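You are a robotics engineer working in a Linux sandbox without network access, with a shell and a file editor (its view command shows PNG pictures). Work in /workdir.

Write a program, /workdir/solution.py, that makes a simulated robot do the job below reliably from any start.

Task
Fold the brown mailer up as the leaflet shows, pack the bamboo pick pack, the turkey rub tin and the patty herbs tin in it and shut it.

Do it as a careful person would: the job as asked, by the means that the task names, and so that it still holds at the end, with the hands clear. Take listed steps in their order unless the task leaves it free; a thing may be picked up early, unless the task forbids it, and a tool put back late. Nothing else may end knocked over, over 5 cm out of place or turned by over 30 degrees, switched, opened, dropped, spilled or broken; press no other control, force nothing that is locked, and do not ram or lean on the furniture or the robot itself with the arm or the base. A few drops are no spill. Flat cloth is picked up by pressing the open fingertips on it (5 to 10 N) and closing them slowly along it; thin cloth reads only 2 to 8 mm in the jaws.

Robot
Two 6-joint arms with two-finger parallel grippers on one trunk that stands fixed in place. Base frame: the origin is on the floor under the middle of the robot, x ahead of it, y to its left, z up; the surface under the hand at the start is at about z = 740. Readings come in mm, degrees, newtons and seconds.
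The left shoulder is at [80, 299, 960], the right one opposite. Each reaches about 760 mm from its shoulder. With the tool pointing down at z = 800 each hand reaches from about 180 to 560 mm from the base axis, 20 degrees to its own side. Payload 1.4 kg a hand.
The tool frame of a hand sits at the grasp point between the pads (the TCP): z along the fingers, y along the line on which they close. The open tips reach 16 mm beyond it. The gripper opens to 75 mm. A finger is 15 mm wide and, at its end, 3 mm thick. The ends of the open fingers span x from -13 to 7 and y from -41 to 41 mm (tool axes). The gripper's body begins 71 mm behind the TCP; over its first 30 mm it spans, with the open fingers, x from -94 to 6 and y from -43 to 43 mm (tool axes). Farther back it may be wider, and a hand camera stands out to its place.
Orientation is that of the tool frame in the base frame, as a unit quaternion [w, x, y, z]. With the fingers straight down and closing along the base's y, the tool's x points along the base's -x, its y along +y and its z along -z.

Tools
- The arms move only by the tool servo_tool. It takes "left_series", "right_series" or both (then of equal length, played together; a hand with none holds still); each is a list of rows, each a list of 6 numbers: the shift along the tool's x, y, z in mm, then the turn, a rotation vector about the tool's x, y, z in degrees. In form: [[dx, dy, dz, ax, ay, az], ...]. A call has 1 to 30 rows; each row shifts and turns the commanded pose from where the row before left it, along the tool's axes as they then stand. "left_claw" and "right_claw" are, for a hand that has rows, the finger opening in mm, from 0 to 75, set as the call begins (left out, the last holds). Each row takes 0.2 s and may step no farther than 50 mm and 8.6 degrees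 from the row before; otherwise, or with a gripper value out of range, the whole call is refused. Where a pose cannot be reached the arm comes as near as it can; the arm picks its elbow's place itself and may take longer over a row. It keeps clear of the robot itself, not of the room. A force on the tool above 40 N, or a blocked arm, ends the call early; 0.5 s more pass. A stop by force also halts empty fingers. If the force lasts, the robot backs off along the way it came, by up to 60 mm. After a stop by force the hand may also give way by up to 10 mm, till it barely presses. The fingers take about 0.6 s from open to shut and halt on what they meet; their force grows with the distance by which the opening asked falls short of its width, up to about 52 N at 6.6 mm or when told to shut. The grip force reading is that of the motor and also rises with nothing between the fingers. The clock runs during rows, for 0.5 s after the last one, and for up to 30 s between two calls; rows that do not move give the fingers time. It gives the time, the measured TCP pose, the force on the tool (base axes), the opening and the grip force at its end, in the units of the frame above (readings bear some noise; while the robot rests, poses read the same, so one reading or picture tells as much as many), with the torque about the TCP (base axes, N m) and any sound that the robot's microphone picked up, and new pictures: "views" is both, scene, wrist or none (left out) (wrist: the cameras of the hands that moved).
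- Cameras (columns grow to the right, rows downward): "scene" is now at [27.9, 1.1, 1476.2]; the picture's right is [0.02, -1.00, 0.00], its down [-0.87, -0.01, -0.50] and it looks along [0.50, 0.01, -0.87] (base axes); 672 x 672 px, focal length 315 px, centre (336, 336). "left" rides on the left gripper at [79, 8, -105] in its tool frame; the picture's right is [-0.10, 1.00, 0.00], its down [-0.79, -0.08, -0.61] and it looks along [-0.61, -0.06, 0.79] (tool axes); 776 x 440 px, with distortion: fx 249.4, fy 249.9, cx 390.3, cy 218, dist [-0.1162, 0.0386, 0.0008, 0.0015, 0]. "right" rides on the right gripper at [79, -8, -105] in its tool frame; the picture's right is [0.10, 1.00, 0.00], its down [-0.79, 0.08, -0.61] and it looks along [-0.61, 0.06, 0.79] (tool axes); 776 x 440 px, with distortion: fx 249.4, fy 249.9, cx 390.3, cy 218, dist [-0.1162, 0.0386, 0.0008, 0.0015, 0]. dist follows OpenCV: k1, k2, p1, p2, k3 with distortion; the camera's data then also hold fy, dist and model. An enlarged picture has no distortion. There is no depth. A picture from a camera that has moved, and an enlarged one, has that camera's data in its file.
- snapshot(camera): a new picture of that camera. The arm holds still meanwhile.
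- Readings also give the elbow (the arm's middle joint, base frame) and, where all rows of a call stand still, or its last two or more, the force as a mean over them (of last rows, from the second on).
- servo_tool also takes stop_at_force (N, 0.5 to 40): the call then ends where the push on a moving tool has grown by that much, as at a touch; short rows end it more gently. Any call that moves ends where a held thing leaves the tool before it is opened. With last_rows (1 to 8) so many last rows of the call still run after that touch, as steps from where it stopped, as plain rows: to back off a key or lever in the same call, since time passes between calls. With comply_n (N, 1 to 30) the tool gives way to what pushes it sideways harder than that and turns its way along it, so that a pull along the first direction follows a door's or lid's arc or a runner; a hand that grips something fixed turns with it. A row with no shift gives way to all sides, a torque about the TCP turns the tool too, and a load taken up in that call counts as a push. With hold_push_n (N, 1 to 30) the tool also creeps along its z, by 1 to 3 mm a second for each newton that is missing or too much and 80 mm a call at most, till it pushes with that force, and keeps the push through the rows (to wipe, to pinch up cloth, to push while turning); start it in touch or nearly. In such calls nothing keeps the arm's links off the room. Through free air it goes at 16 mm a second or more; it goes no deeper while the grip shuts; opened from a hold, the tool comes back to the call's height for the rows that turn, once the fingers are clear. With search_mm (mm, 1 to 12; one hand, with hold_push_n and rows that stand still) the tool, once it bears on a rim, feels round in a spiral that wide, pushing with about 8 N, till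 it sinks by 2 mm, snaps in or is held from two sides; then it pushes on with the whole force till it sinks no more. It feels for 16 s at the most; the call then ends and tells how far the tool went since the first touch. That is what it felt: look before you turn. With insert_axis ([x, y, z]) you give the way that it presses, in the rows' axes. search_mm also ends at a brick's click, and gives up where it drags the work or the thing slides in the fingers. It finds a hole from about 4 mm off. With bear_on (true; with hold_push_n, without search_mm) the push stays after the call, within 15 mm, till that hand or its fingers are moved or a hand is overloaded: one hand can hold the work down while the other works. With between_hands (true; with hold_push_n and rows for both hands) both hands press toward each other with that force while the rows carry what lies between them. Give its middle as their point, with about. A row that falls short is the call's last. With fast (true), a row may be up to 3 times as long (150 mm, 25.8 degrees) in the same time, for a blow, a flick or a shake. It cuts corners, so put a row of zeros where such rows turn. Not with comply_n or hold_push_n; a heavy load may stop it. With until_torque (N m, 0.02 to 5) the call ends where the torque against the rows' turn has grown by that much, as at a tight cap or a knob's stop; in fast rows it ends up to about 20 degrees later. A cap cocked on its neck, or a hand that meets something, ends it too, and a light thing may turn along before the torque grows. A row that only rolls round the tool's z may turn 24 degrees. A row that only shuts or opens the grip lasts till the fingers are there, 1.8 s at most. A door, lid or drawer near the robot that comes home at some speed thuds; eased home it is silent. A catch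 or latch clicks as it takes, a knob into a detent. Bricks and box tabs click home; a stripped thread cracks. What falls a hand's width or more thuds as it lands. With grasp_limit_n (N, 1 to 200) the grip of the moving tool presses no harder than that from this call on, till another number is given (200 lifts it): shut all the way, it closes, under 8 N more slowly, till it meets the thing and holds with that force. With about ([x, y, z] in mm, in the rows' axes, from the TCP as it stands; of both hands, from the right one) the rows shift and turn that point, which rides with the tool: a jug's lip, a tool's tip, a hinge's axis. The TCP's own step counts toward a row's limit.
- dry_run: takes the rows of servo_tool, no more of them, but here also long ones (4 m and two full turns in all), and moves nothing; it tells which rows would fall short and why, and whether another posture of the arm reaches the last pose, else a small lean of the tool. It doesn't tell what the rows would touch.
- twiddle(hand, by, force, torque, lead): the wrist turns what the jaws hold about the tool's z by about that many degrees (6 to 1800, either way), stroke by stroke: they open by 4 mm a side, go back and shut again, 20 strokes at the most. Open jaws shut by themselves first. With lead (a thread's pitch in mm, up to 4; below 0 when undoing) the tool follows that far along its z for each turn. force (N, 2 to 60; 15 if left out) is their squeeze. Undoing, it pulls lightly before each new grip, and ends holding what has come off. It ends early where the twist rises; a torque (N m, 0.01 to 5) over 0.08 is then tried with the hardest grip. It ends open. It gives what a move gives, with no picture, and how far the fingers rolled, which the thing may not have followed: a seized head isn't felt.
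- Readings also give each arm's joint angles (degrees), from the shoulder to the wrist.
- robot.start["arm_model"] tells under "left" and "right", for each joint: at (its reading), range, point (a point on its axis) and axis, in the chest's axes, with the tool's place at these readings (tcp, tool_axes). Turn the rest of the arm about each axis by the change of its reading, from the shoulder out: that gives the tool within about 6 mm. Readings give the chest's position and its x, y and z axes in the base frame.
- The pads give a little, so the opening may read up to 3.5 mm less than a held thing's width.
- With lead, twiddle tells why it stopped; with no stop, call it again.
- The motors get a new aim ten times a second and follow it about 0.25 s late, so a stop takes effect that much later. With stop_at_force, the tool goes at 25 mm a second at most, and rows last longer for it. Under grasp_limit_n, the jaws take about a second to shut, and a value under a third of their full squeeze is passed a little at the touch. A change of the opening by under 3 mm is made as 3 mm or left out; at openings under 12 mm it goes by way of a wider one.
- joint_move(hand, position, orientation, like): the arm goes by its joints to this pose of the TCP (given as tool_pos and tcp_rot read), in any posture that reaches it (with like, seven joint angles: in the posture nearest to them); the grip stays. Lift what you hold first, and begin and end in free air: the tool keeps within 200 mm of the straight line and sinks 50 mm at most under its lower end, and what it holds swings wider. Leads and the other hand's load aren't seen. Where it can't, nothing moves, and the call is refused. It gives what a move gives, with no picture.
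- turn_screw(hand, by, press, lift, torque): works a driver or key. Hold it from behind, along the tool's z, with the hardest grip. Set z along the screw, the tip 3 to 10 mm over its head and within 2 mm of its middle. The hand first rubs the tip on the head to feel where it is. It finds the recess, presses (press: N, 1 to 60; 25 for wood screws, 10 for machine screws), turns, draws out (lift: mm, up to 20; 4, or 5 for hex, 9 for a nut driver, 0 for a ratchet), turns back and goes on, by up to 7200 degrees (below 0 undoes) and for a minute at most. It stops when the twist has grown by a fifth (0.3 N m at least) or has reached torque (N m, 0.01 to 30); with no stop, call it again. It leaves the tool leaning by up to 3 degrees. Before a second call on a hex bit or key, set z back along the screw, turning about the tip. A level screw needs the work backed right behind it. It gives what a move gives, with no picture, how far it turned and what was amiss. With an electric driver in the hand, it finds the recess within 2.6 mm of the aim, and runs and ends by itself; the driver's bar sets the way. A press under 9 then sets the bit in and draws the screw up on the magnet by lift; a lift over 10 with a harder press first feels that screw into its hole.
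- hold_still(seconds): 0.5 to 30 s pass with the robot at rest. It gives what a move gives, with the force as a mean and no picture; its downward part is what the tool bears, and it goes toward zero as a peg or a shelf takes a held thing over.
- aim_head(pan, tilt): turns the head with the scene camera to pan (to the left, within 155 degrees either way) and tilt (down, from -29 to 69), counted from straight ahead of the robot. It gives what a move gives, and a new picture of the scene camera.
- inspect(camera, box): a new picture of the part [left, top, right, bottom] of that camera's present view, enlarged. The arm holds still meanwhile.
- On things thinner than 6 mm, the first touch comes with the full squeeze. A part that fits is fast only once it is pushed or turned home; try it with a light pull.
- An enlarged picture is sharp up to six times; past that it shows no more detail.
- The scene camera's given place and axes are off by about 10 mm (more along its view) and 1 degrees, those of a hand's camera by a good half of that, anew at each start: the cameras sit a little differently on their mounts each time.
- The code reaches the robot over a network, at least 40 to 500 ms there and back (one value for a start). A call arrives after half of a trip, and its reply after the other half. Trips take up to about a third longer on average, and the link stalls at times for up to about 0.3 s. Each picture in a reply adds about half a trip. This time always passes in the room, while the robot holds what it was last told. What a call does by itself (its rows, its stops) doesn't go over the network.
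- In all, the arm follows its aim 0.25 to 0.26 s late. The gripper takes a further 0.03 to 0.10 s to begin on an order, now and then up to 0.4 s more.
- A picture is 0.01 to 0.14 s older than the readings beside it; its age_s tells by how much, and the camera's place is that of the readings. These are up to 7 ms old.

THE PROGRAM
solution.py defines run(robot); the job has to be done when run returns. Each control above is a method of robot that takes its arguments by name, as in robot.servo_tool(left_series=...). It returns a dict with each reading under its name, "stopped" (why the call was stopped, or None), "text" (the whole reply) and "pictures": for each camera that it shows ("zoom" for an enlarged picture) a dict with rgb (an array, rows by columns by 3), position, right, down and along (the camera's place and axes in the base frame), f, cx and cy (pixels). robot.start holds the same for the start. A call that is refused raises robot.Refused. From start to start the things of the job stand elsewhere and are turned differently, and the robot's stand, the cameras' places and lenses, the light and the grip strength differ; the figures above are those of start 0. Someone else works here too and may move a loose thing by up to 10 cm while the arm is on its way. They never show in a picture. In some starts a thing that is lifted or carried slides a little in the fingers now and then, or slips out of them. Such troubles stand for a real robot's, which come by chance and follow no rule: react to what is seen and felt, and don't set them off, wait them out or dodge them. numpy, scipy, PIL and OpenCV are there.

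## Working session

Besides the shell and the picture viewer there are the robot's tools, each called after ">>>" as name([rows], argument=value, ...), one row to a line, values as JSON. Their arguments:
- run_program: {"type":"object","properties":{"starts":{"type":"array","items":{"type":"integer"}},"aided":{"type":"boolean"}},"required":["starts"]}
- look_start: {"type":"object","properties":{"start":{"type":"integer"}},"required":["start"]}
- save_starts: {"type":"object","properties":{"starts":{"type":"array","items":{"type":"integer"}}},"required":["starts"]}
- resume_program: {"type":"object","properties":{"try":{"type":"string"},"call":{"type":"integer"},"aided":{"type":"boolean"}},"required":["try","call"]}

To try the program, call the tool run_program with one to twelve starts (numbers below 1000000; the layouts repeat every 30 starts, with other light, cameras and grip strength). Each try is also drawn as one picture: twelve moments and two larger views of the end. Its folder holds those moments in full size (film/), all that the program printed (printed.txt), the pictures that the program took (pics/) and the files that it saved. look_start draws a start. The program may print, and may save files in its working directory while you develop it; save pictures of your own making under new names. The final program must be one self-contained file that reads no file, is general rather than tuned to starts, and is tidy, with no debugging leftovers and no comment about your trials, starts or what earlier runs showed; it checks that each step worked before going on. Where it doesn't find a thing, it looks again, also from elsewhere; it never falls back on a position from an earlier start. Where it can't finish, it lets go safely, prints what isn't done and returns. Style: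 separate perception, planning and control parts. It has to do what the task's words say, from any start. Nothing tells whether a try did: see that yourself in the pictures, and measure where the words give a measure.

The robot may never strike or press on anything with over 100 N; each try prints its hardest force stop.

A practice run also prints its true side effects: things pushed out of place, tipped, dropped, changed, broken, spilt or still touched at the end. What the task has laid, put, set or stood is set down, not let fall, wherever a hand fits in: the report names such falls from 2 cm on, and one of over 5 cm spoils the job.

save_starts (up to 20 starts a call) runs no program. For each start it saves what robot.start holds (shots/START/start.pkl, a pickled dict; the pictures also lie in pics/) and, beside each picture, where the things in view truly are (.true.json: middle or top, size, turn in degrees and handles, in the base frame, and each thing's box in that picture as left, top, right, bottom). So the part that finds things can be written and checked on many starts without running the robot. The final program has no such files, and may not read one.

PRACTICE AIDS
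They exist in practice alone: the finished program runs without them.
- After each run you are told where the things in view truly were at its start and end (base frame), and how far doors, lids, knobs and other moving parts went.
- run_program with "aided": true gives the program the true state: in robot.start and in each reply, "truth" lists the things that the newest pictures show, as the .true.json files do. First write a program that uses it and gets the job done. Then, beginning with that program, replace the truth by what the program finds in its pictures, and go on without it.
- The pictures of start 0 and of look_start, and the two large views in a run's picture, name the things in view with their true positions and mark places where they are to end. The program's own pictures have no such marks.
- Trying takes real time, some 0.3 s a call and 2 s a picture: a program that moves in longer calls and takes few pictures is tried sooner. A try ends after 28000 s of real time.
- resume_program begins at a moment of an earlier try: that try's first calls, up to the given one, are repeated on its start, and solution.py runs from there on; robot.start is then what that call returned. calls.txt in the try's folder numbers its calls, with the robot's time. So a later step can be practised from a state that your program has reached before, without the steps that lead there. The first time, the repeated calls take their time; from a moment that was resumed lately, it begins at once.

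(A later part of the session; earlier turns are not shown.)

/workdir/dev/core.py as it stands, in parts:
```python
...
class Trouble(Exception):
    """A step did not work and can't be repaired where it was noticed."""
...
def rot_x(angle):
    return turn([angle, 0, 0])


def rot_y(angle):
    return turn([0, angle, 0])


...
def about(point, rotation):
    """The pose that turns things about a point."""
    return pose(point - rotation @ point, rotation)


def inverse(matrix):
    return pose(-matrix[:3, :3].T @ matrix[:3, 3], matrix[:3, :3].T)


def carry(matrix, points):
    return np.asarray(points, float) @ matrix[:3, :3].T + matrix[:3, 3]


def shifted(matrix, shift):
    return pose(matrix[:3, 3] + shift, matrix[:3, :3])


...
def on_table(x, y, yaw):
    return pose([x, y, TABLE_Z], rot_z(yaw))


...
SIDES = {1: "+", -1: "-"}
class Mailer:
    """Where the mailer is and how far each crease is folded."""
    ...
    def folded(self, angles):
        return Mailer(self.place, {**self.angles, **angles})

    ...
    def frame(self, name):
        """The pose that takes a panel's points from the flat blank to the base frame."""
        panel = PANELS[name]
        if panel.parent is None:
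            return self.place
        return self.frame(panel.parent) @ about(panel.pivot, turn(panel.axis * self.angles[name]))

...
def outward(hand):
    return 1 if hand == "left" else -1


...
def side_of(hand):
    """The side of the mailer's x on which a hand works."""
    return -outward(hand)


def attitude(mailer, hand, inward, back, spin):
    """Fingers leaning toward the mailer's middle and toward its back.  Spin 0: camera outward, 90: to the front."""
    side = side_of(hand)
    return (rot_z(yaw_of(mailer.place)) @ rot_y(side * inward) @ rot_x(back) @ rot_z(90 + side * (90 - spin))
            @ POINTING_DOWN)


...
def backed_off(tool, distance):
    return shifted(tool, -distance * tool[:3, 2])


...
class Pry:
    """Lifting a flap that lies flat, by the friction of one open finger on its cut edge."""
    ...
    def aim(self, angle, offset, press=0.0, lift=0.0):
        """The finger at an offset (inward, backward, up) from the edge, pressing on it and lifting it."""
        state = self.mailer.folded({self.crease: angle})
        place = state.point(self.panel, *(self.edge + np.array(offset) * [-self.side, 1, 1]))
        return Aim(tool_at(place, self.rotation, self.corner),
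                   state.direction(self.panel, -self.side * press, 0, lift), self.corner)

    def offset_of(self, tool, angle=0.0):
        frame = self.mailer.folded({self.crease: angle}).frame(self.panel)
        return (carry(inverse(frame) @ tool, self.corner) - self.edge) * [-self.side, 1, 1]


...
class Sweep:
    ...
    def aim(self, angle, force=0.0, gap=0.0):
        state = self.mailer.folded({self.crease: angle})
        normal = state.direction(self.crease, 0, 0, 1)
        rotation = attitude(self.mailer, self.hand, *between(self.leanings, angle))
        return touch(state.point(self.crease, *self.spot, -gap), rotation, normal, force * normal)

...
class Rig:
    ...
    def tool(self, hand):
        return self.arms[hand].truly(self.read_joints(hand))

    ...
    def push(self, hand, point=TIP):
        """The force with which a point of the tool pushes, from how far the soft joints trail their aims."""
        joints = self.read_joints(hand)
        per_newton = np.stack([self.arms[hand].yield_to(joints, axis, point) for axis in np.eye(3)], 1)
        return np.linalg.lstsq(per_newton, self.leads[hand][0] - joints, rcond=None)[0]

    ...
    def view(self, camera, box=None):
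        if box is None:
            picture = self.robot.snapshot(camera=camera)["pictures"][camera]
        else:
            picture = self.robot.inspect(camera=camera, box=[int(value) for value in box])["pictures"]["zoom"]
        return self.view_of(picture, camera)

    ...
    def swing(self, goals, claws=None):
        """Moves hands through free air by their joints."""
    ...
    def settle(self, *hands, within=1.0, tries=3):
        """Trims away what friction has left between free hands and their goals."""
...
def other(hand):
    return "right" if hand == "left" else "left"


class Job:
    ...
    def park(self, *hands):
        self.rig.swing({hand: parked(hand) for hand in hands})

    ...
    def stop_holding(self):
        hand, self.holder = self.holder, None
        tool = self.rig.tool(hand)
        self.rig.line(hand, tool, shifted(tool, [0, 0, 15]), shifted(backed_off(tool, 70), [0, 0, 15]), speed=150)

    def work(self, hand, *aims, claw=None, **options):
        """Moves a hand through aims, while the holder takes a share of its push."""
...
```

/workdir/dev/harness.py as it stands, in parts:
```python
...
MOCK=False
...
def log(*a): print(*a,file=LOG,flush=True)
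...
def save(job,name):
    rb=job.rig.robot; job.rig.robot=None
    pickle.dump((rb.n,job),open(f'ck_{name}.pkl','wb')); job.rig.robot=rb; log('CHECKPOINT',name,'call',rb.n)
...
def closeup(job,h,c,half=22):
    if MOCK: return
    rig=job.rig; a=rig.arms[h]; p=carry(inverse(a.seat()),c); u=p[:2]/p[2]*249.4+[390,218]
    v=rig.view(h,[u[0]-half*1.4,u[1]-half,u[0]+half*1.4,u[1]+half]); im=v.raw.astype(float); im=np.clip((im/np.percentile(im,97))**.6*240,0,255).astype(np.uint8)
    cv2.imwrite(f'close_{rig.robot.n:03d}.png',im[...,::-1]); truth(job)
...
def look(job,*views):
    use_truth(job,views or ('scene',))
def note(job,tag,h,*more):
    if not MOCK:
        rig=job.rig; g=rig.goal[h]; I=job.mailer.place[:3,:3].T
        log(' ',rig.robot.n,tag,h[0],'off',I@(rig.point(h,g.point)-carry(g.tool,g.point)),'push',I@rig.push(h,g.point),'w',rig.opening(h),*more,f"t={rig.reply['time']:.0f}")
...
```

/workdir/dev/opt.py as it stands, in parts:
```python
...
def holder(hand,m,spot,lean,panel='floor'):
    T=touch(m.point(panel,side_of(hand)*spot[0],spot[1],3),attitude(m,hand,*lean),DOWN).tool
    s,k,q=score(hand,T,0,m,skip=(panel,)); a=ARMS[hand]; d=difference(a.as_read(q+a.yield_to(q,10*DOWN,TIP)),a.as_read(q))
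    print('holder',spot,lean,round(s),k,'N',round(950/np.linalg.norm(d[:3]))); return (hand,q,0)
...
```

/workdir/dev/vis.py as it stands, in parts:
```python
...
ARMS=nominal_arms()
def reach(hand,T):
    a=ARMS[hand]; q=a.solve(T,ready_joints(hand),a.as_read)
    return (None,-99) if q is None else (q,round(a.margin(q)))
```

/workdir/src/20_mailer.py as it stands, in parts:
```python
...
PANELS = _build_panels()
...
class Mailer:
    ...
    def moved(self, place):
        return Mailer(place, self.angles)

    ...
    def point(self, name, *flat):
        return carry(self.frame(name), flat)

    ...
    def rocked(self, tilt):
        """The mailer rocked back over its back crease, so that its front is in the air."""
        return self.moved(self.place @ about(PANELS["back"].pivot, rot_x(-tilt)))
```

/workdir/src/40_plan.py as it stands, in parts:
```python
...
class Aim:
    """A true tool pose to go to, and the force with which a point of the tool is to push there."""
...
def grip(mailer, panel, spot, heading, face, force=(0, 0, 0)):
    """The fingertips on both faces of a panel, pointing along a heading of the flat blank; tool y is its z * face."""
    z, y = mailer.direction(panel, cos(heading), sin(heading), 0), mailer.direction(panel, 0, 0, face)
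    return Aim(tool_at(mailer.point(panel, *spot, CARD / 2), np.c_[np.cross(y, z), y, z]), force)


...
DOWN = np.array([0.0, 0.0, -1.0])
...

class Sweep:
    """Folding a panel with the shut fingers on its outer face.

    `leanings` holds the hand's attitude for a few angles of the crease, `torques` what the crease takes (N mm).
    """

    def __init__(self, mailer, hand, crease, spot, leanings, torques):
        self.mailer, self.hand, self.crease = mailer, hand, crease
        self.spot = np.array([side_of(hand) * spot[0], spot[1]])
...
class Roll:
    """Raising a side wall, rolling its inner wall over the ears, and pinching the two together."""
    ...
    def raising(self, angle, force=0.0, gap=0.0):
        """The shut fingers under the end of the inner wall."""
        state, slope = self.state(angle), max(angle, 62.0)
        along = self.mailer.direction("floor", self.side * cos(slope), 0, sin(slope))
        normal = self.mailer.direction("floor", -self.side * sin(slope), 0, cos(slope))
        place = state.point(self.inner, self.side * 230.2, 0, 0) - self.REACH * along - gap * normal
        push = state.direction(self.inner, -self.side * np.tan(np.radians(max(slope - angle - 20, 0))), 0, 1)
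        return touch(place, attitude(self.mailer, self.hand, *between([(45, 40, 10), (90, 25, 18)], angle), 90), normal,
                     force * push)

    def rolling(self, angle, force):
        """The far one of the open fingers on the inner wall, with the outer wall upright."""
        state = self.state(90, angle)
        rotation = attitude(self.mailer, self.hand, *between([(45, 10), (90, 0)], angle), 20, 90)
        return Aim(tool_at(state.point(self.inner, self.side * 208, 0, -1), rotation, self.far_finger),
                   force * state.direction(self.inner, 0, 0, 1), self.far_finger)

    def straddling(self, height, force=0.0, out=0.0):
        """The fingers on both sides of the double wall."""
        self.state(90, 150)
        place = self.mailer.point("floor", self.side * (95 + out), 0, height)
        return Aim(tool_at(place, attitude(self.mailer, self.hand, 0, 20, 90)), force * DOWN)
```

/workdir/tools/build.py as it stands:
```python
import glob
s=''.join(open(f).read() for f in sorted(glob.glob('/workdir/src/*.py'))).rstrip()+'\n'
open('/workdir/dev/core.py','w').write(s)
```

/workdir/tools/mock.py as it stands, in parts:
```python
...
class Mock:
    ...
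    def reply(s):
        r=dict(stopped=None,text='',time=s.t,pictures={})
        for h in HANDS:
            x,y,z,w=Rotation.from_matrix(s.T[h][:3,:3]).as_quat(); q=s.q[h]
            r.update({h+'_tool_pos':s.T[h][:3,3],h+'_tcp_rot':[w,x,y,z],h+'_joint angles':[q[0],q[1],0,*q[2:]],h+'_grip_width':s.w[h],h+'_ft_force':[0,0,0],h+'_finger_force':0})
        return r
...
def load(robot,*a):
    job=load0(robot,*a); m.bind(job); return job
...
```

```bash
cd /workdir; cat runs/039_start14/solution.py; echo ------; cat runs/040_start14/solution.py; echo -----; cat runs/041_start14/solution.py; echo ----; cat runs/016_start14/solution.py; tail -30 runs/042_start14/log.txt
```

```text
import sys; sys.path.insert(0,'/workdir/dev')
from harness import *
@quiet
def run(robot):
    job=load(robot,16,'centred'); rig=job.rig; h='left'; job.gripped='wing-'
    job.hold('right','lid',(40,150),(15,25,45)); job.look()
    job.pry(h,Pry(job.mailer,h,'wing-','wing-',(141.8,184),27),5.0,2.2,45)
    job.mailer=job.mailer.folded({'wing-':18}); job.look(h)
    if job.mailer.angles['wing-']<10: return
    m=job.mailer; G=wing_grip(m,0,42,20); out=m.direction('floor',-1,0,0)
    job.work(h,shifted(G.tool,45*out+[0,0,8]),claw=50); job.work(h,shifted(G.tool,28*out)); rig.settle(h,within=2); job.work(h,G,speed=50); job.note('scoop',h); job.look(h)
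    job.work(h,G,claw=0,grasp_limit_n=20,wait=4); job.mailer=m.folded({'wing-':42}); job.note('grip',h); job.look(h)
    if not MOCK and not 1<rig.opening(h)<4: return
    job.stop_holding(); job.hold('right','floor',(60,-25),(30,32,10)); job.look(); save(job,'wing')
    m=job.mailer
    path=[(15,42,12),(30,40,2),(45,35,-10),(60,28,-20),(75,20,-28),(90,10,-33),(102,3,-36)]
    job.work(h,*[wing_grip(m,*p,push=2.2) for p in path],speed=90); job.note('102',h)
    job.work(h,wing_grip(m,114,0,-36,push=0.7,weight=3.5)); job.mailer=m.folded({'back':114,'wing-':0}); job.note('114',h); job.look()
    job.stop_holding(); rig.line('right',shifted(rig.tool('right'),-230*out+[0,0,30]),speed=200); job.look()
    m=m.moved(on_table(440,-60,-85)); job.work(h,wing_grip(m,118,-3,-36,weight=4.2),speed=80); job.mailer=m.folded({'back':118}); job.look()
    for b,w in ((135,-12),(150,-21),(162,-28)):
        job.work(h,wing_grip(m,b,w,-36,weight=max(0.28/.125/abs(cos(b)),3.0)),speed=80); job.note(b,h); job.look()
    job.work(h,*[wing_grip(m,b,w,-36,weight=f) for b,w,f in ((150,-21,2.5),(135,-11,2),(120,-3,2),(100,3,1),(85,10,0.5))]); job.note('back',h); job.look(); save(job,'over')
------
import sys; sys.path.insert(0,'/workdir/dev')
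from harness import *
@quiet
def run(robot):
    job=load(robot,39,'over'); rig=job.rig; h='left'; job.gripped='wing-'
    m=Mailer(on_table(440,-60,-85)); W=lambda b,w,f:wing_grip(m,b,w,-36,weight=f,depth=30)
    job.work(h,W(65,22,.7),W(46,35,.7),speed=80); job.mailer=m.folded({'back':66}).rocked(20); job.look()
    p=job.mailer.place; tilt=np.degrees(np.arcsin(-p[2,1])); log('tilt',tilt)
    flat=job.mailer.rocked(-tilt); G=front_grip(flat,tilt,44-tilt); h='right'; job.gripped='front'
    rig.swing({h:backed_off(G.tool,60)},claws={h:60}); job.work(h,G,speed=80); job.note('at',h); job.look(h)
    job.work(h,G,claw=0,grasp_limit_n=30,wait=4); job.note('grip',h); job.look()
    if not MOCK and not 1<rig.opening(h)<4: return
    T=rig.tool('left'); job.work('left',T,claw=30,wait=2); job.work('left',shifted(T,m.folded({'back':46,'wing-':35}).direction('wing-',-50,0,0)),speed=150); job.park('left'); job.look()
    flat=flat.moved(on_table(420,0,-90)); job.work(h,front_grip(flat,tilt,44-tilt))
    job.work(h,front_grip(flat,tilt/2,50-tilt/2,2),front_grip(flat,0,58,3.5),front_grip(flat,0,80,3.5),front_grip(flat,0,105,3.5),speed=70); job.note('105',h); job.look()
    job.work(h,front_grip(flat,0,80,2),front_grip(flat,0,58,0.5),speed=90); T=rig.tool(h); job.work(h,T,claw=30,wait=2); job.work(h,backed_off(T,70),speed=150)
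    job.mailer=flat.folded({'front':55,'back':72,'lid':0,'wing-':25}); job.look(); job.gripped=0; save(job,'front1')
    job.hold('left','floor',(70,20),(25,10,0))
    job.sweep(front_sweep(job.mailer),148,80); job.look(); save(job,'front2')
    for wall in ('front','back'):
        job.sweep(ear_sweep(job.mailer,'right',wall),172,78); job.look()
    save(job,'ears1')
-----
import sys; sys.path.insert(0,'/workdir/dev')
from harness import *
def side(job,h):
    rig=job.rig; S=SIDES[side_of(h)]
    job.pry(h,Pry(job.mailer,h,'outer'+S,'inner'+S,(230.2,0),0),4.0,2.0,42)
    job.mailer=job.mailer.folded({'outer'+S:18}); job.look()
    a=job.mailer.angles['outer'+S]
    if a<8: raise Trouble('pry')
    r=Roll(job.mailer,h); a=min(a+job.mailer.angles['rim'+S]/2+job.mailer.angles['inner'+S]/2,60)
    job.work(h,r.raising(a,gap=30),claw=0); job.work(h,r.raising(a,gap=3),*[r.raising(v,1.8*min((v-a)/20,1)) for v in np.linspace(a,90,7)[1:]],speed=80); job.note('raised',h); job.look()
    job.work(h,r.rolling(45,3.8),claw=75,wait=2); job.note('open',h); job.look()
    job.work(h,*[r.rolling(v,3.8) for v in (60,75,90)],speed=60); job.note('90',h); job.look()
    job.work(h,*[r.rolling(v,3.8) for v in (105,120)],r.straddling(32,4,6),r.straddling(18,3),speed=60); job.note('down',h); job.look()
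    save(job,'down'+S)
    job.work(h,r.straddling(18,1),claw=0,grasp_limit_n=40,wait=6); job.note('pinch',h,rig.reply[h+'_finger_force']); job.look(h,'scene')
    job.work(h,r.straddling(18),claw=40,wait=2); job.work(h,r.straddling(90),r.straddling(120,out=120)); job.mailer=r.state(90,180); job.look()
@quiet
def run(robot):
    job=load(robot,40,'ears1'); rig=job.rig; h='right'
    job.mailer=job.mailer.folded({'wing+':25})
    job.stand_by(h); job.stop_holding(); job.hold('left','floor',(68,2),(18,14,0))
    f=front_sweep(job.mailer); f.torques=[(0,100)]; job.sweep(f,90,75); job.look()
    f=back_sweep(job.mailer,h); f.torques=[(0,120)]; job.sweep(f,90,70); job.look(); save(job,'walls')
    side(job,h); save(job,'side1')
----
import sys; sys.path.insert(0,'/workdir/dev')
from harness import *
def run(robot):
    job=load(robot,15,'centred'); rig=job.rig
    c=np.array([6,0,16.])
    def drag(goal,N):
        start=job.mailer.place; d=wrap(yaw_of(goal)-yaw_of(start))
        spots={h:carry(inverse(start),start[:3,3]+rot_z(-d/2)@[0,outward(h)*100,3]) for h in HANDS}
        R={h:hand_turn(-outward(h)*45,30) for h in HANDS}
        at=lambda h,s:carry(blend(start,goal,s),spots[h])
        A=lambda h,p,n=0:Aim(tool_at(p,R[h],c),[0,0,-n],c)
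        rig.swing({h:A(h,at(h,0)+[0,0,40]).tool for h in HANDS},claws={h:0 for h in HANDS})
        rig.follow({h:[A(h,at(h,0)+[0,0,4]),A(h,at(h,0),N)] for h in HANDS},speed=60)
        tip=lambda h:carry(rig.tool(h),c)
        ends={h:carry(goal@inverse(start),tip(h))*[1,1,0]+[0,0,743] for h in HANDS}
        rig.follow({h:[A(h,at(h,s),N) for s in (.25,.5,.75,1)] for h in HANDS},speed=80); use_truth(job)
        lead={h:ends[h].copy() for h in HANDS}
        for i in range(3):
            for h in HANDS: lead[h]+=(ends[h]-tip(h))*[1,1,0]
            log({h:ends[h]-tip(h) for h in HANDS})
            rig.follow({h:[A(h,lead[h],N)] for h in HANDS},speed=80)
        use_truth(job)
        here={h:tip(h) for h in HANDS}
        rig.follow({h:[A(h,here[h],N),A(h,here[h]),A(h,here[h]+[0,0,40])] for h in HANDS}); use_truth(job); log('goal',goal[:2,3],yaw_of(goal))
    drag(on_table(420,0,-90),5)
    job.park('left','right'); use_truth(job)
    save(job,'centred')
  190 touched r off [ 4.3 -0.1  2.6] push [-1.2  0.4 -2. ] w 30.0 [-1.3 -0.1 -0.4] t=298
   T 191 box [449.0, 8.0, 741.0] -87 tilt 0 low=1 lfe=-1 bw=79 fw=76 llw=8 rbe=86 
  192 engaged r off [-3.2 -0.6  0.7] push [-3.7 -0.1 -3. ] w 30.2 [ 3.  -0.6 -0.3] t=299
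   T 193 box [449.0, 8.0, 741.0] -87 tilt 0 low=1 lfe=-1 bw=79 fw=76 llw=8 rbe=86 rfe=90 
  194 pried r off [-18.3  -2.3  -1.3] push [-0.8 -0.3  0.6] w 30.0 [14.4 -2.3 11.3] t=302
   T 195 box [449.0, 8.0, 741.0] -87 tilt 0 lfe=-1 rlw=45 bw=79 fw=76 rwt=1 rbe=86 rfe=90 riw=-1 row=1 
   T 197 [435.    2.4] -87.7  inner+=-1 front_ear-=-1 back=79 front=76 outer+=1 wing-=8 wing+=45
EXC ['solution.py:25', 'solution.py:8'] Trouble('pry')
```

```bash
cd /workdir; cat > solution.py <<'E'
import sys; sys.path.insert(0,'/workdir/dev')
from harness import *
def trial(job,h,inward,back,press,down,y=0,speed=40,spin=90):
    rig=job.rig; S=SIDES[side_of(h)]
    pry=Pry(job.mailer,h,'outer'+S,'inner'+S,(230.2,y),back); pry.rotation=attitude(job.mailer,h,inward,back,spin)
    job.work(h,pry.aim(0,(-12,0,14)),pry.aim(0,(-9,0,6)),speed=120,claw=30)
    job.work(h,pry.aim(0,(-8,0,-3)),pry.aim(0,(3,0,-3)),speed=40)
    o0=pry.offset_of(rig.tool(h))
    job.work(h,pry.aim(0,o0+[0.3*press,0,-0.6],press,-down),speed=60)
    o1=pry.offset_of(rig.tool(h))
    job.work(h,*[pry.aim(a,o1,press,1.5*a/12) for a in (3,6,9)],speed=speed)
    o2=pry.offset_of(rig.tool(h),9); p=job.mailer.place[:3,:3].T@rig.push(h,pry.corner)
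    r=None
    if not MOCK:
        before={t['name']:t.get('now') for t in rig.robot.last.get('truth') or []}.get('brown mailer right outer wall')
        rig.view(h); r={t['name']:t.get('now') for t in rig.robot.last.get('truth') or []}.get('brown mailer right outer wall')
        log(rig.robot.n,(inward,back,press,down,y,speed),'->',r,before,o0,o1,o2,p)
    job.work(h,pry.aim(5,o1+[0,0,3],press/2),pry.aim(5,(-14,0,3)),speed=120)
@quiet
def run(robot):
    job=load(robot,41,'walls'); rig=job.rig; h='right'
    pry=Pry(job.mailer,h,'outer+','inner+',(230.2,0),0)
    rig.swing({h:backed_off(pry.aim(0,(-9,0,15)).tool,30)},claws={h:30})
    for k in [(14,0,4,3),(14,0,6,3),(14,27,4,3),(14,27,6,3),(5,0,4,3),(5,15,4,3),(5,27,4,3),(24,0,4,3),(24,27,4,3),(14,15,4,3),(0,15,4,3),(14,0,4,1)]:
        trial(job,h,*k)
    job.look()
E
python3 tools/build.py; python3 tools/mock.py | tail -8
```

```text
mock ok 87 s
```

>>> resume_program(try="041_start14", call=186, aided=true)

```text
start 14: the program ran to its end; ended at 380 s after 74 calls; force stops 0; side effects: kit is still touched; picture: runs/043_start14/film.png
truly, at the start (base frame, mm): brown mailer middle [439.0, 76.0, 741.0], turned -91.0 degrees; bamboo pick pack middle [556.0, -266.0, 749.0], turned -41.0 degrees; brown mailer inside top [443.0, 76.0, 743.0], turned -91.0 degrees; turkey rub tin middle [604.0, 272.0, 750.0], turned 77.0 degrees; patty herbs tin middle [692.0, 356.0, 750.0], turned 65.0 degrees; brown mailer right front ear middle [350.0, -42.0, 741.0], turned to -0.0 degrees (shut 90.0, open 0.0); brown mailer left inner wall middle [444.0, 275.0, 741.0], turned to 0.0 degrees (shut 90.0, open 0.0); brown mailer left front ear middle [356.0, 198.0, 741.0], turned to -0.0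 degrees (shut 90.0, open 0.0); brown mailer left wall top middle [443.0, 241.0, 741.0], turned to 0.0 degrees (shut 90.0, open 0.0); brown mailer right inner wall middle [434.0, -123.0, 741.0], turned to 0.0 degrees (shut 90.0, open 0.0); brown mailer right wall top middle [435.0, -89.0, 741.0], turned to 0.0 degrees (shut 90.0, open 0.0); brown mailer left outer wall middle [443.0, 206.0, 741.0], turned to -0.0 degrees (shut 90.0, open 0.0); brown mailer right outer wall middle [436.0, -54.0, 741.0], turned to -0.0 degrees (shut 90.0, open 0.0); brown mailer front wall middle [352.0, 78.0, 741.0], turned to -0.0 degrees (shut 90.0, open 0.0); brown mailer left back ear middle [529.0, 194.0, 741.0], turned to 0.0 degrees (shut 90.0, open 0.0); brown mailer right back ear middle [523.0, -46.0, 741.0], turned to 0.0 degrees (shut 90.0, open 0.0)
truly, at the end (base frame, mm): brown mailer middle [449.0, 9.0, 741.0], turned -87.0 degrees; bamboo pick pack middle [609.0, -267.0, 749.0], turned -75.0 degrees; brown mailer inside top [453.0, 9.0, 743.0], turned -87.0 degrees; patty herbs tin middle [692.0, 356.0, 750.0], turned 65.0 degrees; brown mailer right inner wall middle [458.0, -190.0, 742.0], turned to 0.8 degrees (shut 90.0, open 0.0); brown mailer left outer wall middle [442.0, 138.0, 742.0], turned to 0.5 degrees (shut 90.0, open 0.0); brown mailer right wall top middle [457.0, -156.0, 742.0], turned to 0.7 degrees (shut 90.0, open 0.0); brown mailer left back ear middle [505.0, 131.0, 771.0], turned to -0.4 degrees (shut 90.0, open 0.0); brown mailer left front ear middle [379.0, 125.0, 771.0], turned to -1.0 degrees (shut 90.0, open 0.0); brown mailer back wall middle [511.0, 12.0, 773.0], turned to 78.9 degrees (shut 90.0, open 0.0); brown mailer front wall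 middle [385.0, 5.0, 772.0], turned to 76.1 degrees (shut 90.0, open 0.0); brown mailer left wall top middle [440.0, 173.0, 742.0], turned to 0.4 degrees (shut 90.0, open 0.0); brown mailer right outer wall middle [455.0, -121.0, 741.0], turned to -0.0 degrees (shut 90.0, open 0.0); brown mailer left lid wing middle [512.0, 122.0, 859.0], turned to 7.6 degrees (shut 90.0, open 0.0); brown mailer left inner wall middle [439.0, 207.0, 743.0], turned to 0.0 degrees (shut 90.0, open 0.0); brown mailer right back ear middle [491.0, -86.0, 776.0], turned to 86.2 degrees (shut 90.0, open 0.0)
truly, parts that move: brown mailer right front ear turns from 90 (shut) to 0 (open) degrees: -0 at the start, -0 to 89.8 on the way, 89.8 at the end; brown mailer left inner wall turns from 90 (shut) to 0 (open) degrees: 0 at the start, 0 to 0 on the way, 0 at the end; brown mailer left front ear turns from 90 (shut) to 0 (open) degrees: -0 at the start, -1.1 to -0 on the way, -1 at the end; brown mailer left wall top turns from 90 (shut) to 0 (open) degrees: 0 at the start, 0 to 0.4 on the way, 0.4 at the end; brown mailer right inner wall turns from 90 (shut) to 0 (open) degrees: 0 at the start, 0 to 7 on the way, 0.8 at the end; brown mailer right wall top turns from 90 (shut) to 0 (open) degrees: 0 at the start, -0.1 to 7.3 on the way, 0.7 at the end; brown mailer left outer wall turns from 90 (shut) to 0 (open) degrees: -0 at the start, -0 to 0.6 on the way, 0.5 at the end; brown mailer right outer wall turns from 90 (shut) to 0 (open) degrees: -0 at the start, -0 to 5.5 on the way, -0 at the end
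```

```bash
cd /workdir; cat $(ls -d runs/* | tail -1)/log.txt
```

```text
192 (14, 0, 4, 3, 0, 40) -> 4.6 4.3 [-1.  -1.4 -0.5] [ 3.3 -1.5 -0.9] [ 3.7 -1.7  0.4] [-3.9 -0.3  0.2]
198 (14, 0, 6, 3, 0, 40) -> 3.2 3.1 [-6.  -1.7 -0.4] [ 4.  -1.9  0.1] [ 5.4 -1.5  3. ] [-5.8  0.  -0.9]
204 (14, 27, 4, 3, 0, 40) -> 5.5 5.5 [-6.4 -2.4 -1. ] [-0.3 -5.2 -0.9] [ 3.6 -4.6  2.5] [-3.6  0.5 -1. ]
210 (14, 27, 6, 3, 0, 40) -> 3.5 3.4 [-7.3 -0.7 -0.6] [ 3.7 -3.5 -0.6] [ 5.2 -2.4  1.5] [-6.   0.3 -0.7]
216 (5, 0, 4, 3, 0, 40) -> 5.3 5.3 [-0.8 -0.4 -0.4] [ 3.4 -0.3 -0.8] [ 3.5 -0.4  0.4] [-4.1  0.2 -0.1]
222 (5, 15, 4, 3, 0, 40) -> 4.7 4.7 [ 1.1 -1.5 -0. ] [ 3.3 -1.9 -0.8] [ 3.8 -1.2  0.5] [-4.1  0.1 -0.1]
228 (5, 27, 4, 3, 0, 40) -> 4.3 4.3 [-0.3 -1.8 -0.3] [ 3.4 -2.6 -1.1] [ 4.  -1.6  0.4] [-4.2  0.1 -0.2]
234 (24, 0, 4, 3, 0, 40) -> 4.9 4.9 [-5.1 -1.2  0.7] [ 3.  -3.5  0.1] [ 3.9 -3.5  2.6] [-3.8 -0.1 -0.3]
240 (24, 27, 4, 3, 0, 40) -> 5.0 5.0 [-6.4 -1.7 -0.2] [ 1.  -6.5  0.2] [ 4.1 -6.7  2.7] [-3.8  0.5 -0.4]
246 (14, 15, 4, 3, 0, 40) -> 4.7 4.7 [-6.4 -0.6 -0.9] [ 2.4 -3.2 -0.4] [ 4.3 -2.4  1.4] [-3.8  0.1 -0.1]
252 (0, 15, 4, 3, 0, 40) -> 0.0 0.0 [-1.7  0.1  2.3] [ 8.6 -1.1  1.5] [29.2  2.7  6.1] [-0.8 -0.2  0.6]
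258 (14, 0, 4, 1, 0, 40) -> 4.9 4.9 [-4.8 -0.2 -0.6] [ 3.  -0.9 -0. ] [ 3.8 -1.3  0.8] [-3.8  0.2  0.2]
   T 260 [434.9   2.8] -87.7  inner+=1 front_ear-=-1 back=79 front=76 wing-=8 back_ear+=86
```

```bash
cd /workdir; cat > solution.py <<'E'
import sys; sys.path.insert(0,'/workdir/dev')
from harness import *
def ang(rig):
    t={t['name']:t.get('now') for t in rig.robot.last.get('truth') or []}
    return [t.get('brown mailer right '+k) for k in ('outer wall','wall top','inner wall')]
def trial(job,h,inward,back,press,down,y=0,speed=40,spin=90):
    rig=job.rig; S=SIDES[side_of(h)]
    pry=Pry(job.mailer,h,'outer'+S,'inner'+S,(230.2,y),back); pry.rotation=attitude(job.mailer,h,inward,back,spin)
    job.work(h,pry.aim(0,(-12,0,14)),pry.aim(0,(-9,0,6)),speed=120,claw=30)
    job.work(h,pry.aim(0,(-8,0,-5)),pry.aim(0,(3,0,-5)),speed=40)
    o0=pry.offset_of(rig.tool(h))
    job.work(h,pry.aim(0,o0+[0.3*press,0,-0.6],press,-down),speed=60)
    o1=pry.offset_of(rig.tool(h)); rig.view('scene'); log(o0,o1)
    for a in (6,12,16,20,24,28,32,38,44):
        job.work(h,pry.aim(a,o1,press,1.5*min(a/12,1)),speed=speed)
        o2=pry.offset_of(rig.tool(h),a); p=job.mailer.folded({'outer'+S:a}).frame('outer'+S)[:3,:3].T@rig.push(h,pry.corner)
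        log(rig.robot.n,a,ang(rig),o2,p)
        if a==12: closeup(job,h,np.array([0,-15,17.]),30)
        if o2[0]-o1[0]>12: break
    job.work(h,pry.aim(a*.7,o1+[0,0,3],press/2),pry.aim(a*.6,(-14,0,3)),speed=120); log(ang(rig))
@quiet
def run(robot):
    job=load(robot,41,'walls'); rig=job.rig; h='right'
    pry=Pry(job.mailer,h,'outer+','inner+',(230.2,0),0)
    rig.swing({h:backed_off(pry.aim(0,(-9,0,15)).tool,30)},claws={h:30})
    for k in [(14,0,4,3)]:
        trial(job,h,*k)
E
python3 tools/build.py; python3 tools/mock.py | tail -8
```

```text
mock ok 18 s
```

>>> resume_program(try="041_start14", call=186, aided=true)

```text
start 14: the program ran to its end; ended at 308 s after 14 calls; force stops 0; side effects: kit is still touched; picture: runs/044_start14/film.png
truly, at the start (base frame, mm): brown mailer middle [439.0, 76.0, 741.0], turned -91.0 degrees; bamboo pick pack middle [556.0, -266.0, 749.0], turned -41.0 degrees; brown mailer inside top [443.0, 76.0, 743.0], turned -91.0 degrees; turkey rub tin middle [604.0, 272.0, 750.0], turned 77.0 degrees; patty herbs tin middle [692.0, 356.0, 750.0], turned 65.0 degrees; brown mailer right front ear middle [350.0, -42.0, 741.0], turned to -0.0 degrees (shut 90.0, open 0.0); brown mailer left inner wall middle [444.0, 275.0, 741.0], turned to 0.0 degrees (shut 90.0, open 0.0); brown mailer left front ear middle [356.0, 198.0, 741.0], turned to -0.0 degrees (shut 90.0, open 0.0); brown mailer left wall top middle [443.0, 241.0, 741.0], turned to 0.0 degrees (shut 90.0, open 0.0); brown mailer right inner wall middle [434.0, -123.0, 741.0], turned to 0.0 degrees (shut 90.0, open 0.0); brown mailer right wall top middle [435.0, -89.0, 741.0], turned to 0.0 degrees (shut 90.0, open 0.0); brown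 mailer left outer wall middle [443.0, 206.0, 741.0], turned to -0.0 degrees (shut 90.0, open 0.0); brown mailer right outer wall middle [436.0, -54.0, 741.0], turned to -0.0 degrees (shut 90.0, open 0.0); brown mailer front wall middle [352.0, 78.0, 741.0], turned to -0.0 degrees (shut 90.0, open 0.0); brown mailer left back ear middle [529.0, 194.0, 741.0], turned to 0.0 degrees (shut 90.0, open 0.0); brown mailer right back ear middle [523.0, -46.0, 741.0], turned to 0.0 degrees (shut 90.0, open 0.0)
truly, at the end (base frame, mm): brown mailer middle [449.0, 8.0, 741.0], turned -87.0 degrees; bamboo pick pack middle [609.0, -267.0, 749.0], turned -75.0 degrees; brown mailer inside top [453.0, 9.0, 743.0], turned -87.0 degrees; patty herbs tin middle [692.0, 356.0, 750.0], turned 65.0 degrees; brown mailer left outer wall middle [442.0, 138.0, 742.0], turned to 0.5 degrees (shut 90.0, open 0.0); brown mailer right inner wall middle [459.0, -191.0, 742.0], turned to -1.1 degrees (shut 90.0, open 0.0); brown mailer left back ear middle [505.0, 131.0, 771.0], turned to -0.5 degrees (shut 90.0, open 0.0); brown mailer left front ear middle [379.0, 125.0, 771.0], turned to -1.0 degrees (shut 90.0, open 0.0); brown mailer right wall top middle [457.0, -156.0, 742.0], turned to 0.2 degrees (shut 90.0, open 0.0); brown mailer back wall middle [511.0, 12.0, 773.0], turned to 79.0 degrees (shut 90.0, open 0.0); brown mailer front wall middle [385.0, 5.0, 772.0], turned to 76.2 degrees (shut 90.0, open 0.0); brown mailer left wall top middle [440.0, 173.0, 742.0], turned to 0.4 degrees (shut 90.0, open 0.0); brown mailer right outer wall middle [455.0, -121.0, 742.0], turned to 0.8 degrees (shut 90.0, open 0.0); brown mailer left lid wing middle [512.0, 122.0, 859.0], turned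 to 7.6 degrees (shut 90.0, open 0.0); brown mailer left inner wall middle [439.0, 207.0, 743.0], turned to 0.0 degrees (shut 90.0, open 0.0); brown mailer right back ear middle [491.0, -86.0, 776.0], turned to 86.2 degrees (shut 90.0, open 0.0)
truly, parts that move: brown mailer right front ear turns from 90 (shut) to 0 (open) degrees: -0 at the start, -0 to 89.8 on the way, 89.8 at the end; brown mailer left inner wall turns from 90 (shut) to 0 (open) degrees: 0 at the start, 0 to 0 on the way, 0 at the end; brown mailer left front ear turns from 90 (shut) to 0 (open) degrees: -0 at the start, -1.1 to -0 on the way, -1 at the end; brown mailer left wall top turns from 90 (shut) to 0 (open) degrees: 0 at the start, 0 to 0.4 on the way, 0.4 at the end; brown mailer right inner wall turns from 90 (shut) to 0 (open) degrees: 0 at the start, -1.1 to 14.1 on the way, -1.1 at the end; brown mailer right wall top turns from 90 (shut) to 0 (open) degrees: 0 at the start, 0 to 15 on the way, 0.2 at the end; brown mailer left outer wall turns from 90 (shut) to 0 (open) degrees: -0 at the start, -0 to 0.6 on the way, 0.5 at the end; brown mailer right outer wall turns from 90 (shut) to 0 (open) degrees: -0 at the start, -0 to 14.2 on the way, 0.8 at the end
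```

```bash
cd /workdir; cat $(ls -d runs/* | tail -1)/log.txt
```

```text
[-6.4 -1.4 -0.7] [ 2.4 -2.3 -0.8]
192 6 [2.8, 2.8, 2.6] [ 3.8 -2.3 -0.1] [-3.3 -0.1  0.6]
193 12 [6.4, 5.9, 5.4] [ 4.  -2.   1.9] [-3.6  0.1  0.5]
   T 194 box [449.0, 8.0, 741.0] -87 tilt 0 riw=6 rwt=6 low=1 lfe=-1 bw=79 fw=76 row=6 rbe=86 rfe=90 llw=8 
195 16 [7.7, 9.0, 8.5] [ 4.7 -2.1  2.5] [-3.6 -0.3  0.6]
196 20 [8.9, 11.4, 10.8] [ 5.  -2.4  1.5] [-3.3 -0.4  1.1]
197 24 [11.5, 13.0, 12.3] [ 5.9 -2.5  1.8] [-3.1 -0.3  1.1]
198 28 [14.2, 15.0, 14.1] [ 6.3 -2.6  3.2] [-3.4 -0.1  0.8]
199 32 [0.8, 0.2, -1.1] [18.7 -4.6  9.1] [-0.3 -0.   0.8]
[0.8, 0.2, -1.1]
```

```bash
cd /workdir
python3 - <<'E'
import re
p='src/20_mailer.py'; s=open(p).read()
s=s.replace('''rot_x(-tilt)))
''','''rot_x(-tilt)))

    def heeled(self, side, tilt):
        """The mailer heeled over to a side, whose outer wall stays flat on the table."""
        outer = "outer" + SIDES[side]
        return self.moved(self.place @ about(PANELS[outer].pivot, rot_y(side * tilt))).folded({outer: tilt})
''')
open(p,'w').write(s)
p='src/40_plan.py'; s=open(p).read()
s=s.replace('''class Sweep:''','''def wall_grip(mailer, hand, force=(0, 0, 0)):
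    """A hand on its own half of the upright front wall, leaning out of the other hand's way."""
    side = side_of(hand)
    return grip(mailer, "front", (side * 48, -93), 90 + side * 30, -side, force)


def heeling(mailer, hand, tilt, weight):
    """The hand on the front wall heels the mailer over and so folds the far side's crease against the table."""
    side = side_of(other(hand))
    state = mailer.heeled(side, tilt)
    tool = wall_grip(state, hand).tool
    return Aim(tool, weight * DOWN, carry(inverse(tool), state.point("outer" + SIDES[side], side * 155, 0, 0)))


class Sweep:''')
open(p,'w').write(s)
E
cat > solution.py <<'E'
import sys; sys.path.insert(0,'/workdir/dev')
from harness import *
def take_front(job,g):
    rig=job.rig; G=wall_grip(job.mailer,g); job.gripped='front'
    rig.swing({g:shifted(backed_off(G.tool,70),[0,0,10])},claws={g:45}); job.work(g,G,speed=90); rig.settle(g,within=2); job.note('at',g)
    job.work(g,G,claw=0,grasp_limit_n=200,wait=3); job.note('grip',g,rig.reply[g+'_finger_force']); job.look()
def heel(job,g,a):
    m=job.mailer; S=SIDES[side_of(other(g))]
    job.work(g,*[heeling(m,g,v,2.6*min(v/15,1)) for v in np.linspace(0,a,5)[1:]],speed=100); job.note('heeled',g); job.look()
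    job.work(g,*[heeling(m,g,v,1.5*max(v-20,0)/25) for v in np.linspace(a,0,5)[1:]],speed=100); job.mailer=m.folded({'outer'+S:17}); job.note('back',g); job.look()
    job.work(g,wall_grip(job.mailer.folded({'front':84}),g,10*DOWN)); job.holder=g; job.look()
def side(job,h):
    rig=job.rig; S=SIDES[side_of(h)]
    a=job.mailer.angles['outer'+S]
    if a<8: raise Trouble('heel')
    r=Roll(job.mailer,h)
    rig.swing({h:backed_off(r.raising(a,gap=30).tool,30)},claws={h:0}); job.work(h,r.raising(a,gap=25),r.raising(a,gap=3),speed=90); job.note('under',h); job.look()
    job.work(h,*[r.raising(v,1.8*min((v-a)/20,1)) for v in np.linspace(a,90,7)[1:]],speed=80); job.note('raised',h); job.look()
    save(job,'raised'+S)
    job.work(h,r.rolling(45,3.8),claw=75,wait=2); job.note('open',h); job.look()
    job.work(h,*[r.rolling(v,3.8) for v in (60,75,90)],speed=60); job.note('90',h); job.look()
    job.work(h,*[r.rolling(v,3.8) for v in (105,120)],r.straddling(32,4,6),r.straddling(18,3),speed=60); job.note('down',h); job.look()
    save(job,'down'+S)
    job.work(h,r.straddling(18,1),claw=0,grasp_limit_n=40,wait=6); job.note('pinch',h,rig.reply[h+'_finger_force']); job.look(h,'scene')
    job.work(h,r.straddling(18),claw=40,wait=2); job.work(h,r.straddling(90),r.straddling(120,out=120)); job.mailer=r.state(90,180); job.look()
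@quiet
def run(robot):
    job=load(robot,41,'walls'); rig=job.rig; h='right'
    job.stop_holding(); job.park('right'); take_front(job,'left'); heel(job,'left',48); save(job,'heeled')
    side(job,h); save(job,'side1')
E
python3 tools/build.py; DRAW=193,205 python3 tools/mock.py | tail -22
```

```text
192 run:29>heel:9  JOINT=-9[[57.0, 72.0, 16.0, 97.0, 110.0, -38.0]]
MOCK FAIL ['solution.py:29', 'solution.py:9', 'core.py:1051', 'core.py:938'] Trouble("the left hand can't reach [368. -32. 889.]")
```

```bash
cd /workdir; cat > /tmp/t.py <<'E'
import sys; sys.path.insert(0,'/workdir/dev')
from opt import *
print(ARMS['left'].limits.T)
A={'front':78,'back':79,'front_ear+':88,'back_ear+':88,'front_ear-':88,'back_ear-':88}
for x in (380,420,450):
  for y in (0,50,100):
    for yaw in (-90,-105):
      m=Mailer(on_table(x,y,yaw),A); o=f'{x,y,yaw} '
      for t in (0,25,42,50):
        q,mg=reach('left',heeling(m,'left',t,0).tool); o+=f' {t}:{mg} {None if q is None else q.round()[2:5].astype(int)}'
      print(o)
E
python3 /tmp/t.py
```

```text
[[-148.  -88.    2.  -88.    2. -118.]
 [ 173.  118.  175.   88.  178.  118.]]
(380, 0, -90)  0:38 [137  -3  76] 25:47 [103  41  95] 42:16 [ 68  72 105] 50:-3 [ 41  91 108]
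(380, 0, -105)  0:43 [132   6  66] 25:51 [109  37  92] 42:27 [ 85  61 105] 50:14 [ 69  74 110]
(380, 50, -90)  0:31 [144  -3  72] 25:51 [114  37  94] 42:24 [ 86  64 105] 50:10 [ 69  78 109]
(380, 50, -105)  0:37 [138   9  63] 25:53 [119  35  91] 42:33 [ 99  55 105] 50:22 [ 87  66 111]
(380, 100, -90)  0:27 [148   0  68] 25:51 [124  34  93] 42:30 [100  58 105] 50:18 [ 86  70 109]
(380, 100, -105)  0:30 [140  14  60] 25:47 [128  33  89] 42:38 [111  50 105] 50:29 [102  59 111]
(420, 0, -90)  0:46 [129   1  73] 25:45 [96 43 94] 42:13 [ 59  75 105] 50:-99 None
(420, 0, -105)  0:46 [123  11  65] 25:48 [102  40  91] 42:25 [ 78  63 105] 50:12 [ 61  76 111]
(420, 50, -90)  0:40 [135   1  70] 25:49 [107  39  93] 42:22 [ 78  66 105] 50:7 [ 59  81 109]
(420, 50, -105)  0:38 [128  14  62] 25:49 [112  37  90] 42:32 [ 93  56 105] 50:21 [ 81  67 111]
(420, 100, -90)  0:36 [139   4  66] 25:52 [116  36  92] 42:29 [ 92  59 105] 50:17 [ 78  71 110]
(420, 100, -105)  0:28 [131  18  60] 25:42 [120  35  88] 42:38 [105  50 105] 50:28 [ 96  60 112]
(450, 0, -90)  0:53 [122   5  72] 25:43 [89 45 94] 42:9 [ 49  79 105] 50:-99 None
(450, 0, -105)  0:43 [116  16  64] 25:46 [95 42 90] 42:23 [ 71  65 105] 50:9 [ 53  79 111]
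(450, 50, -90)  0:47 [128   5  69] 25:48 [101  40  93] 42:20 [ 71  68 105] 50:3 [ 49  85 110]
(450, 50, -105)  0:35 [120  18  62] 25:46 [105  39  89] 42:31 [ 87  57 105] 50:20 [ 75  68 112]
(450, 100, -90)  0:43 [132   7  66] 25:51 [110  37  92] 42:28 [ 86  60 105] 50:15 [ 71  73 111]
(450, 100, -105)  0:26 [123  21  60] 25:40 [113  36  88] 42:37 [ 99  51 105] 50:28 [ 90  60 112]
```

```bash
cd /workdir; python3 - <<'E'
s=open('solution.py').read()
s=s.replace("heel(job,'left',48)","heel(job,'left',45)")
s=s.replace("    m=job.mailer; S=SIDES[side_of(other(g))]\n","    m=job.mailer.moved(on_table(415,outward(g)*40,-90-outward(g)*5)); S=SIDES[side_of(other(g))]; job.work(g,heeling(m,g,0,0))\n")
s=s.replace("job.mailer=m.folded({'outer'+S:17})","job.mailer=m.folded({'outer'+S:17}).moved(on_table(415,0,-90))")
s=s.replace("    job.work(g,wall_grip(job.mailer.folded({'front':84}),g,10*DOWN))","    job.work(g,wall_grip(job.mailer,g),wall_grip(job.mailer.folded({'front':84}),g,10*DOWN))")
open('solution.py','w').write(s)
E
DRAW=193,206 python3 tools/mock.py | tail -22
```

```text
197 run:30>side:17 r:inner+=2f+
198 run:30>side:18 r:inner+=-2f+
200 run:30>side:21 r:wing+=5f-
201 run:30>side:22 r:wing+=-2rail r:outer+=4f- r:rim+=-1f- r:inner+=-1f-
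202 run:30>side:24 r:back_ear+=-1f- r:front_ear+=-1f- r:wing+=-2f-
203 run:30>side:25 r:wing+=-2f-
mock ok 35 s
```

```bash
cd /workdir; DRAW=193,200,201 python3 tools/mock.py >/dev/null
```

```text
(no output)
```

View /tmp/a.png

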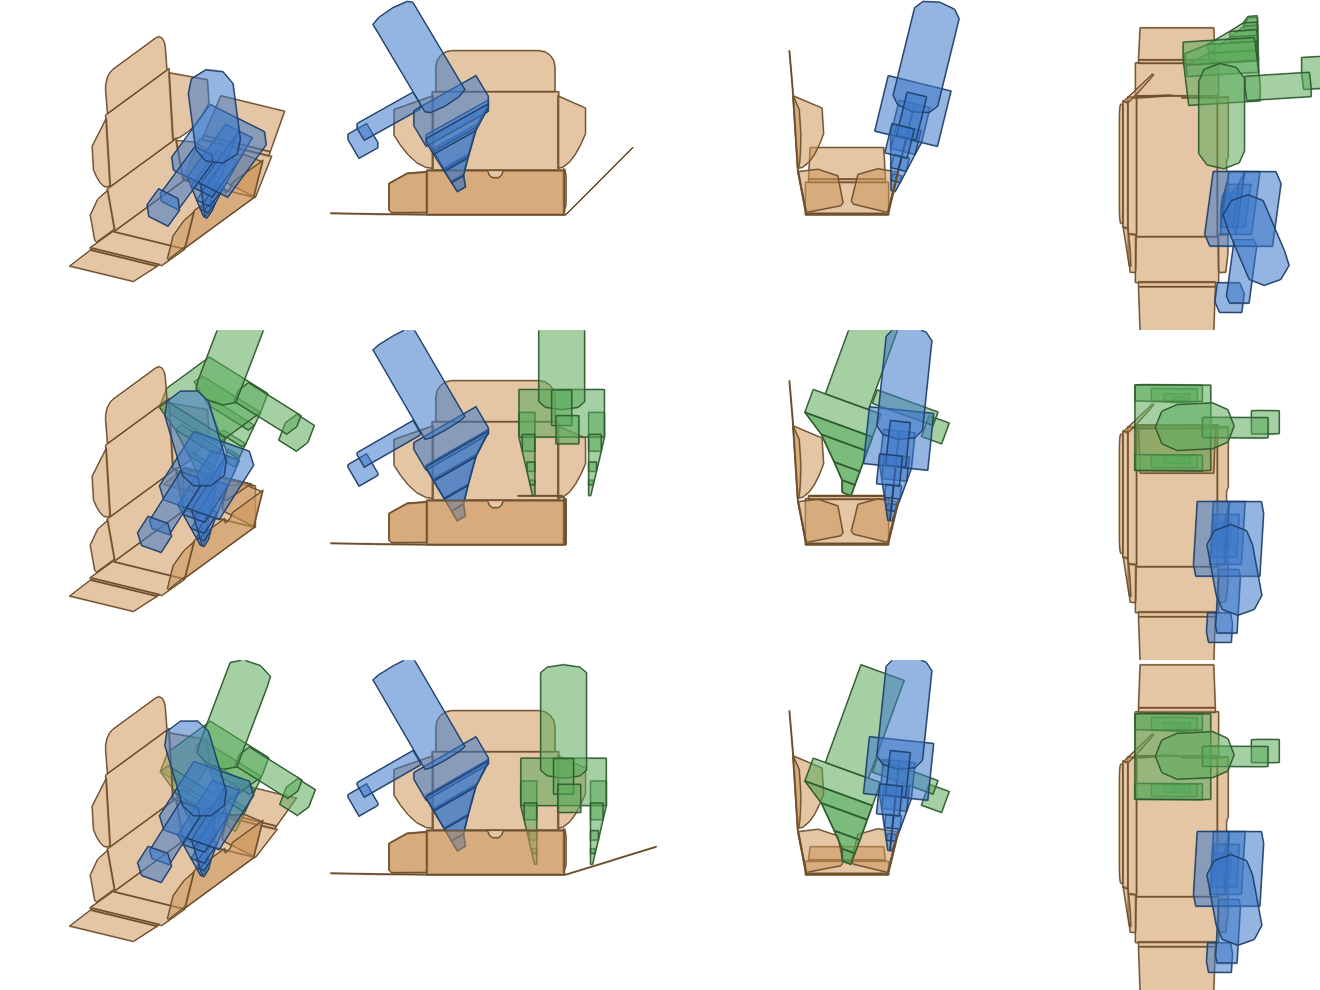

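```bash
cd /workdir; sed -i 's/\[(45, 10), (90, 0)\], angle), 20, 90)/[(45, 10), (90, 0)], angle), 28, 90)/; s/attitude(self.mailer, self.hand, 0, 20, 90)/attitude(self.mailer, self.hand, 0, 28, 90)/; s/(90, 25, 18)\]/(90, 25, 22)]/' src/40_plan.py; python3 tools/build.py; python3 tools/mock.py | tail
```

```text
197 run:30>side:17 r:inner+=2f+
198 run:30>side:18 r:inner+=-2f+
201 run:30>side:22 r:outer+=2f- r:rim+=-2f- r:inner+=-2f- r:wing+=-2rail
202 run:30>side:24 r:back_ear+=4f- r:front_ear+=-1f- r:wing+=-1rail
203 run:30>side:25 r:wing+=-1f-
mock ok 35 s
```

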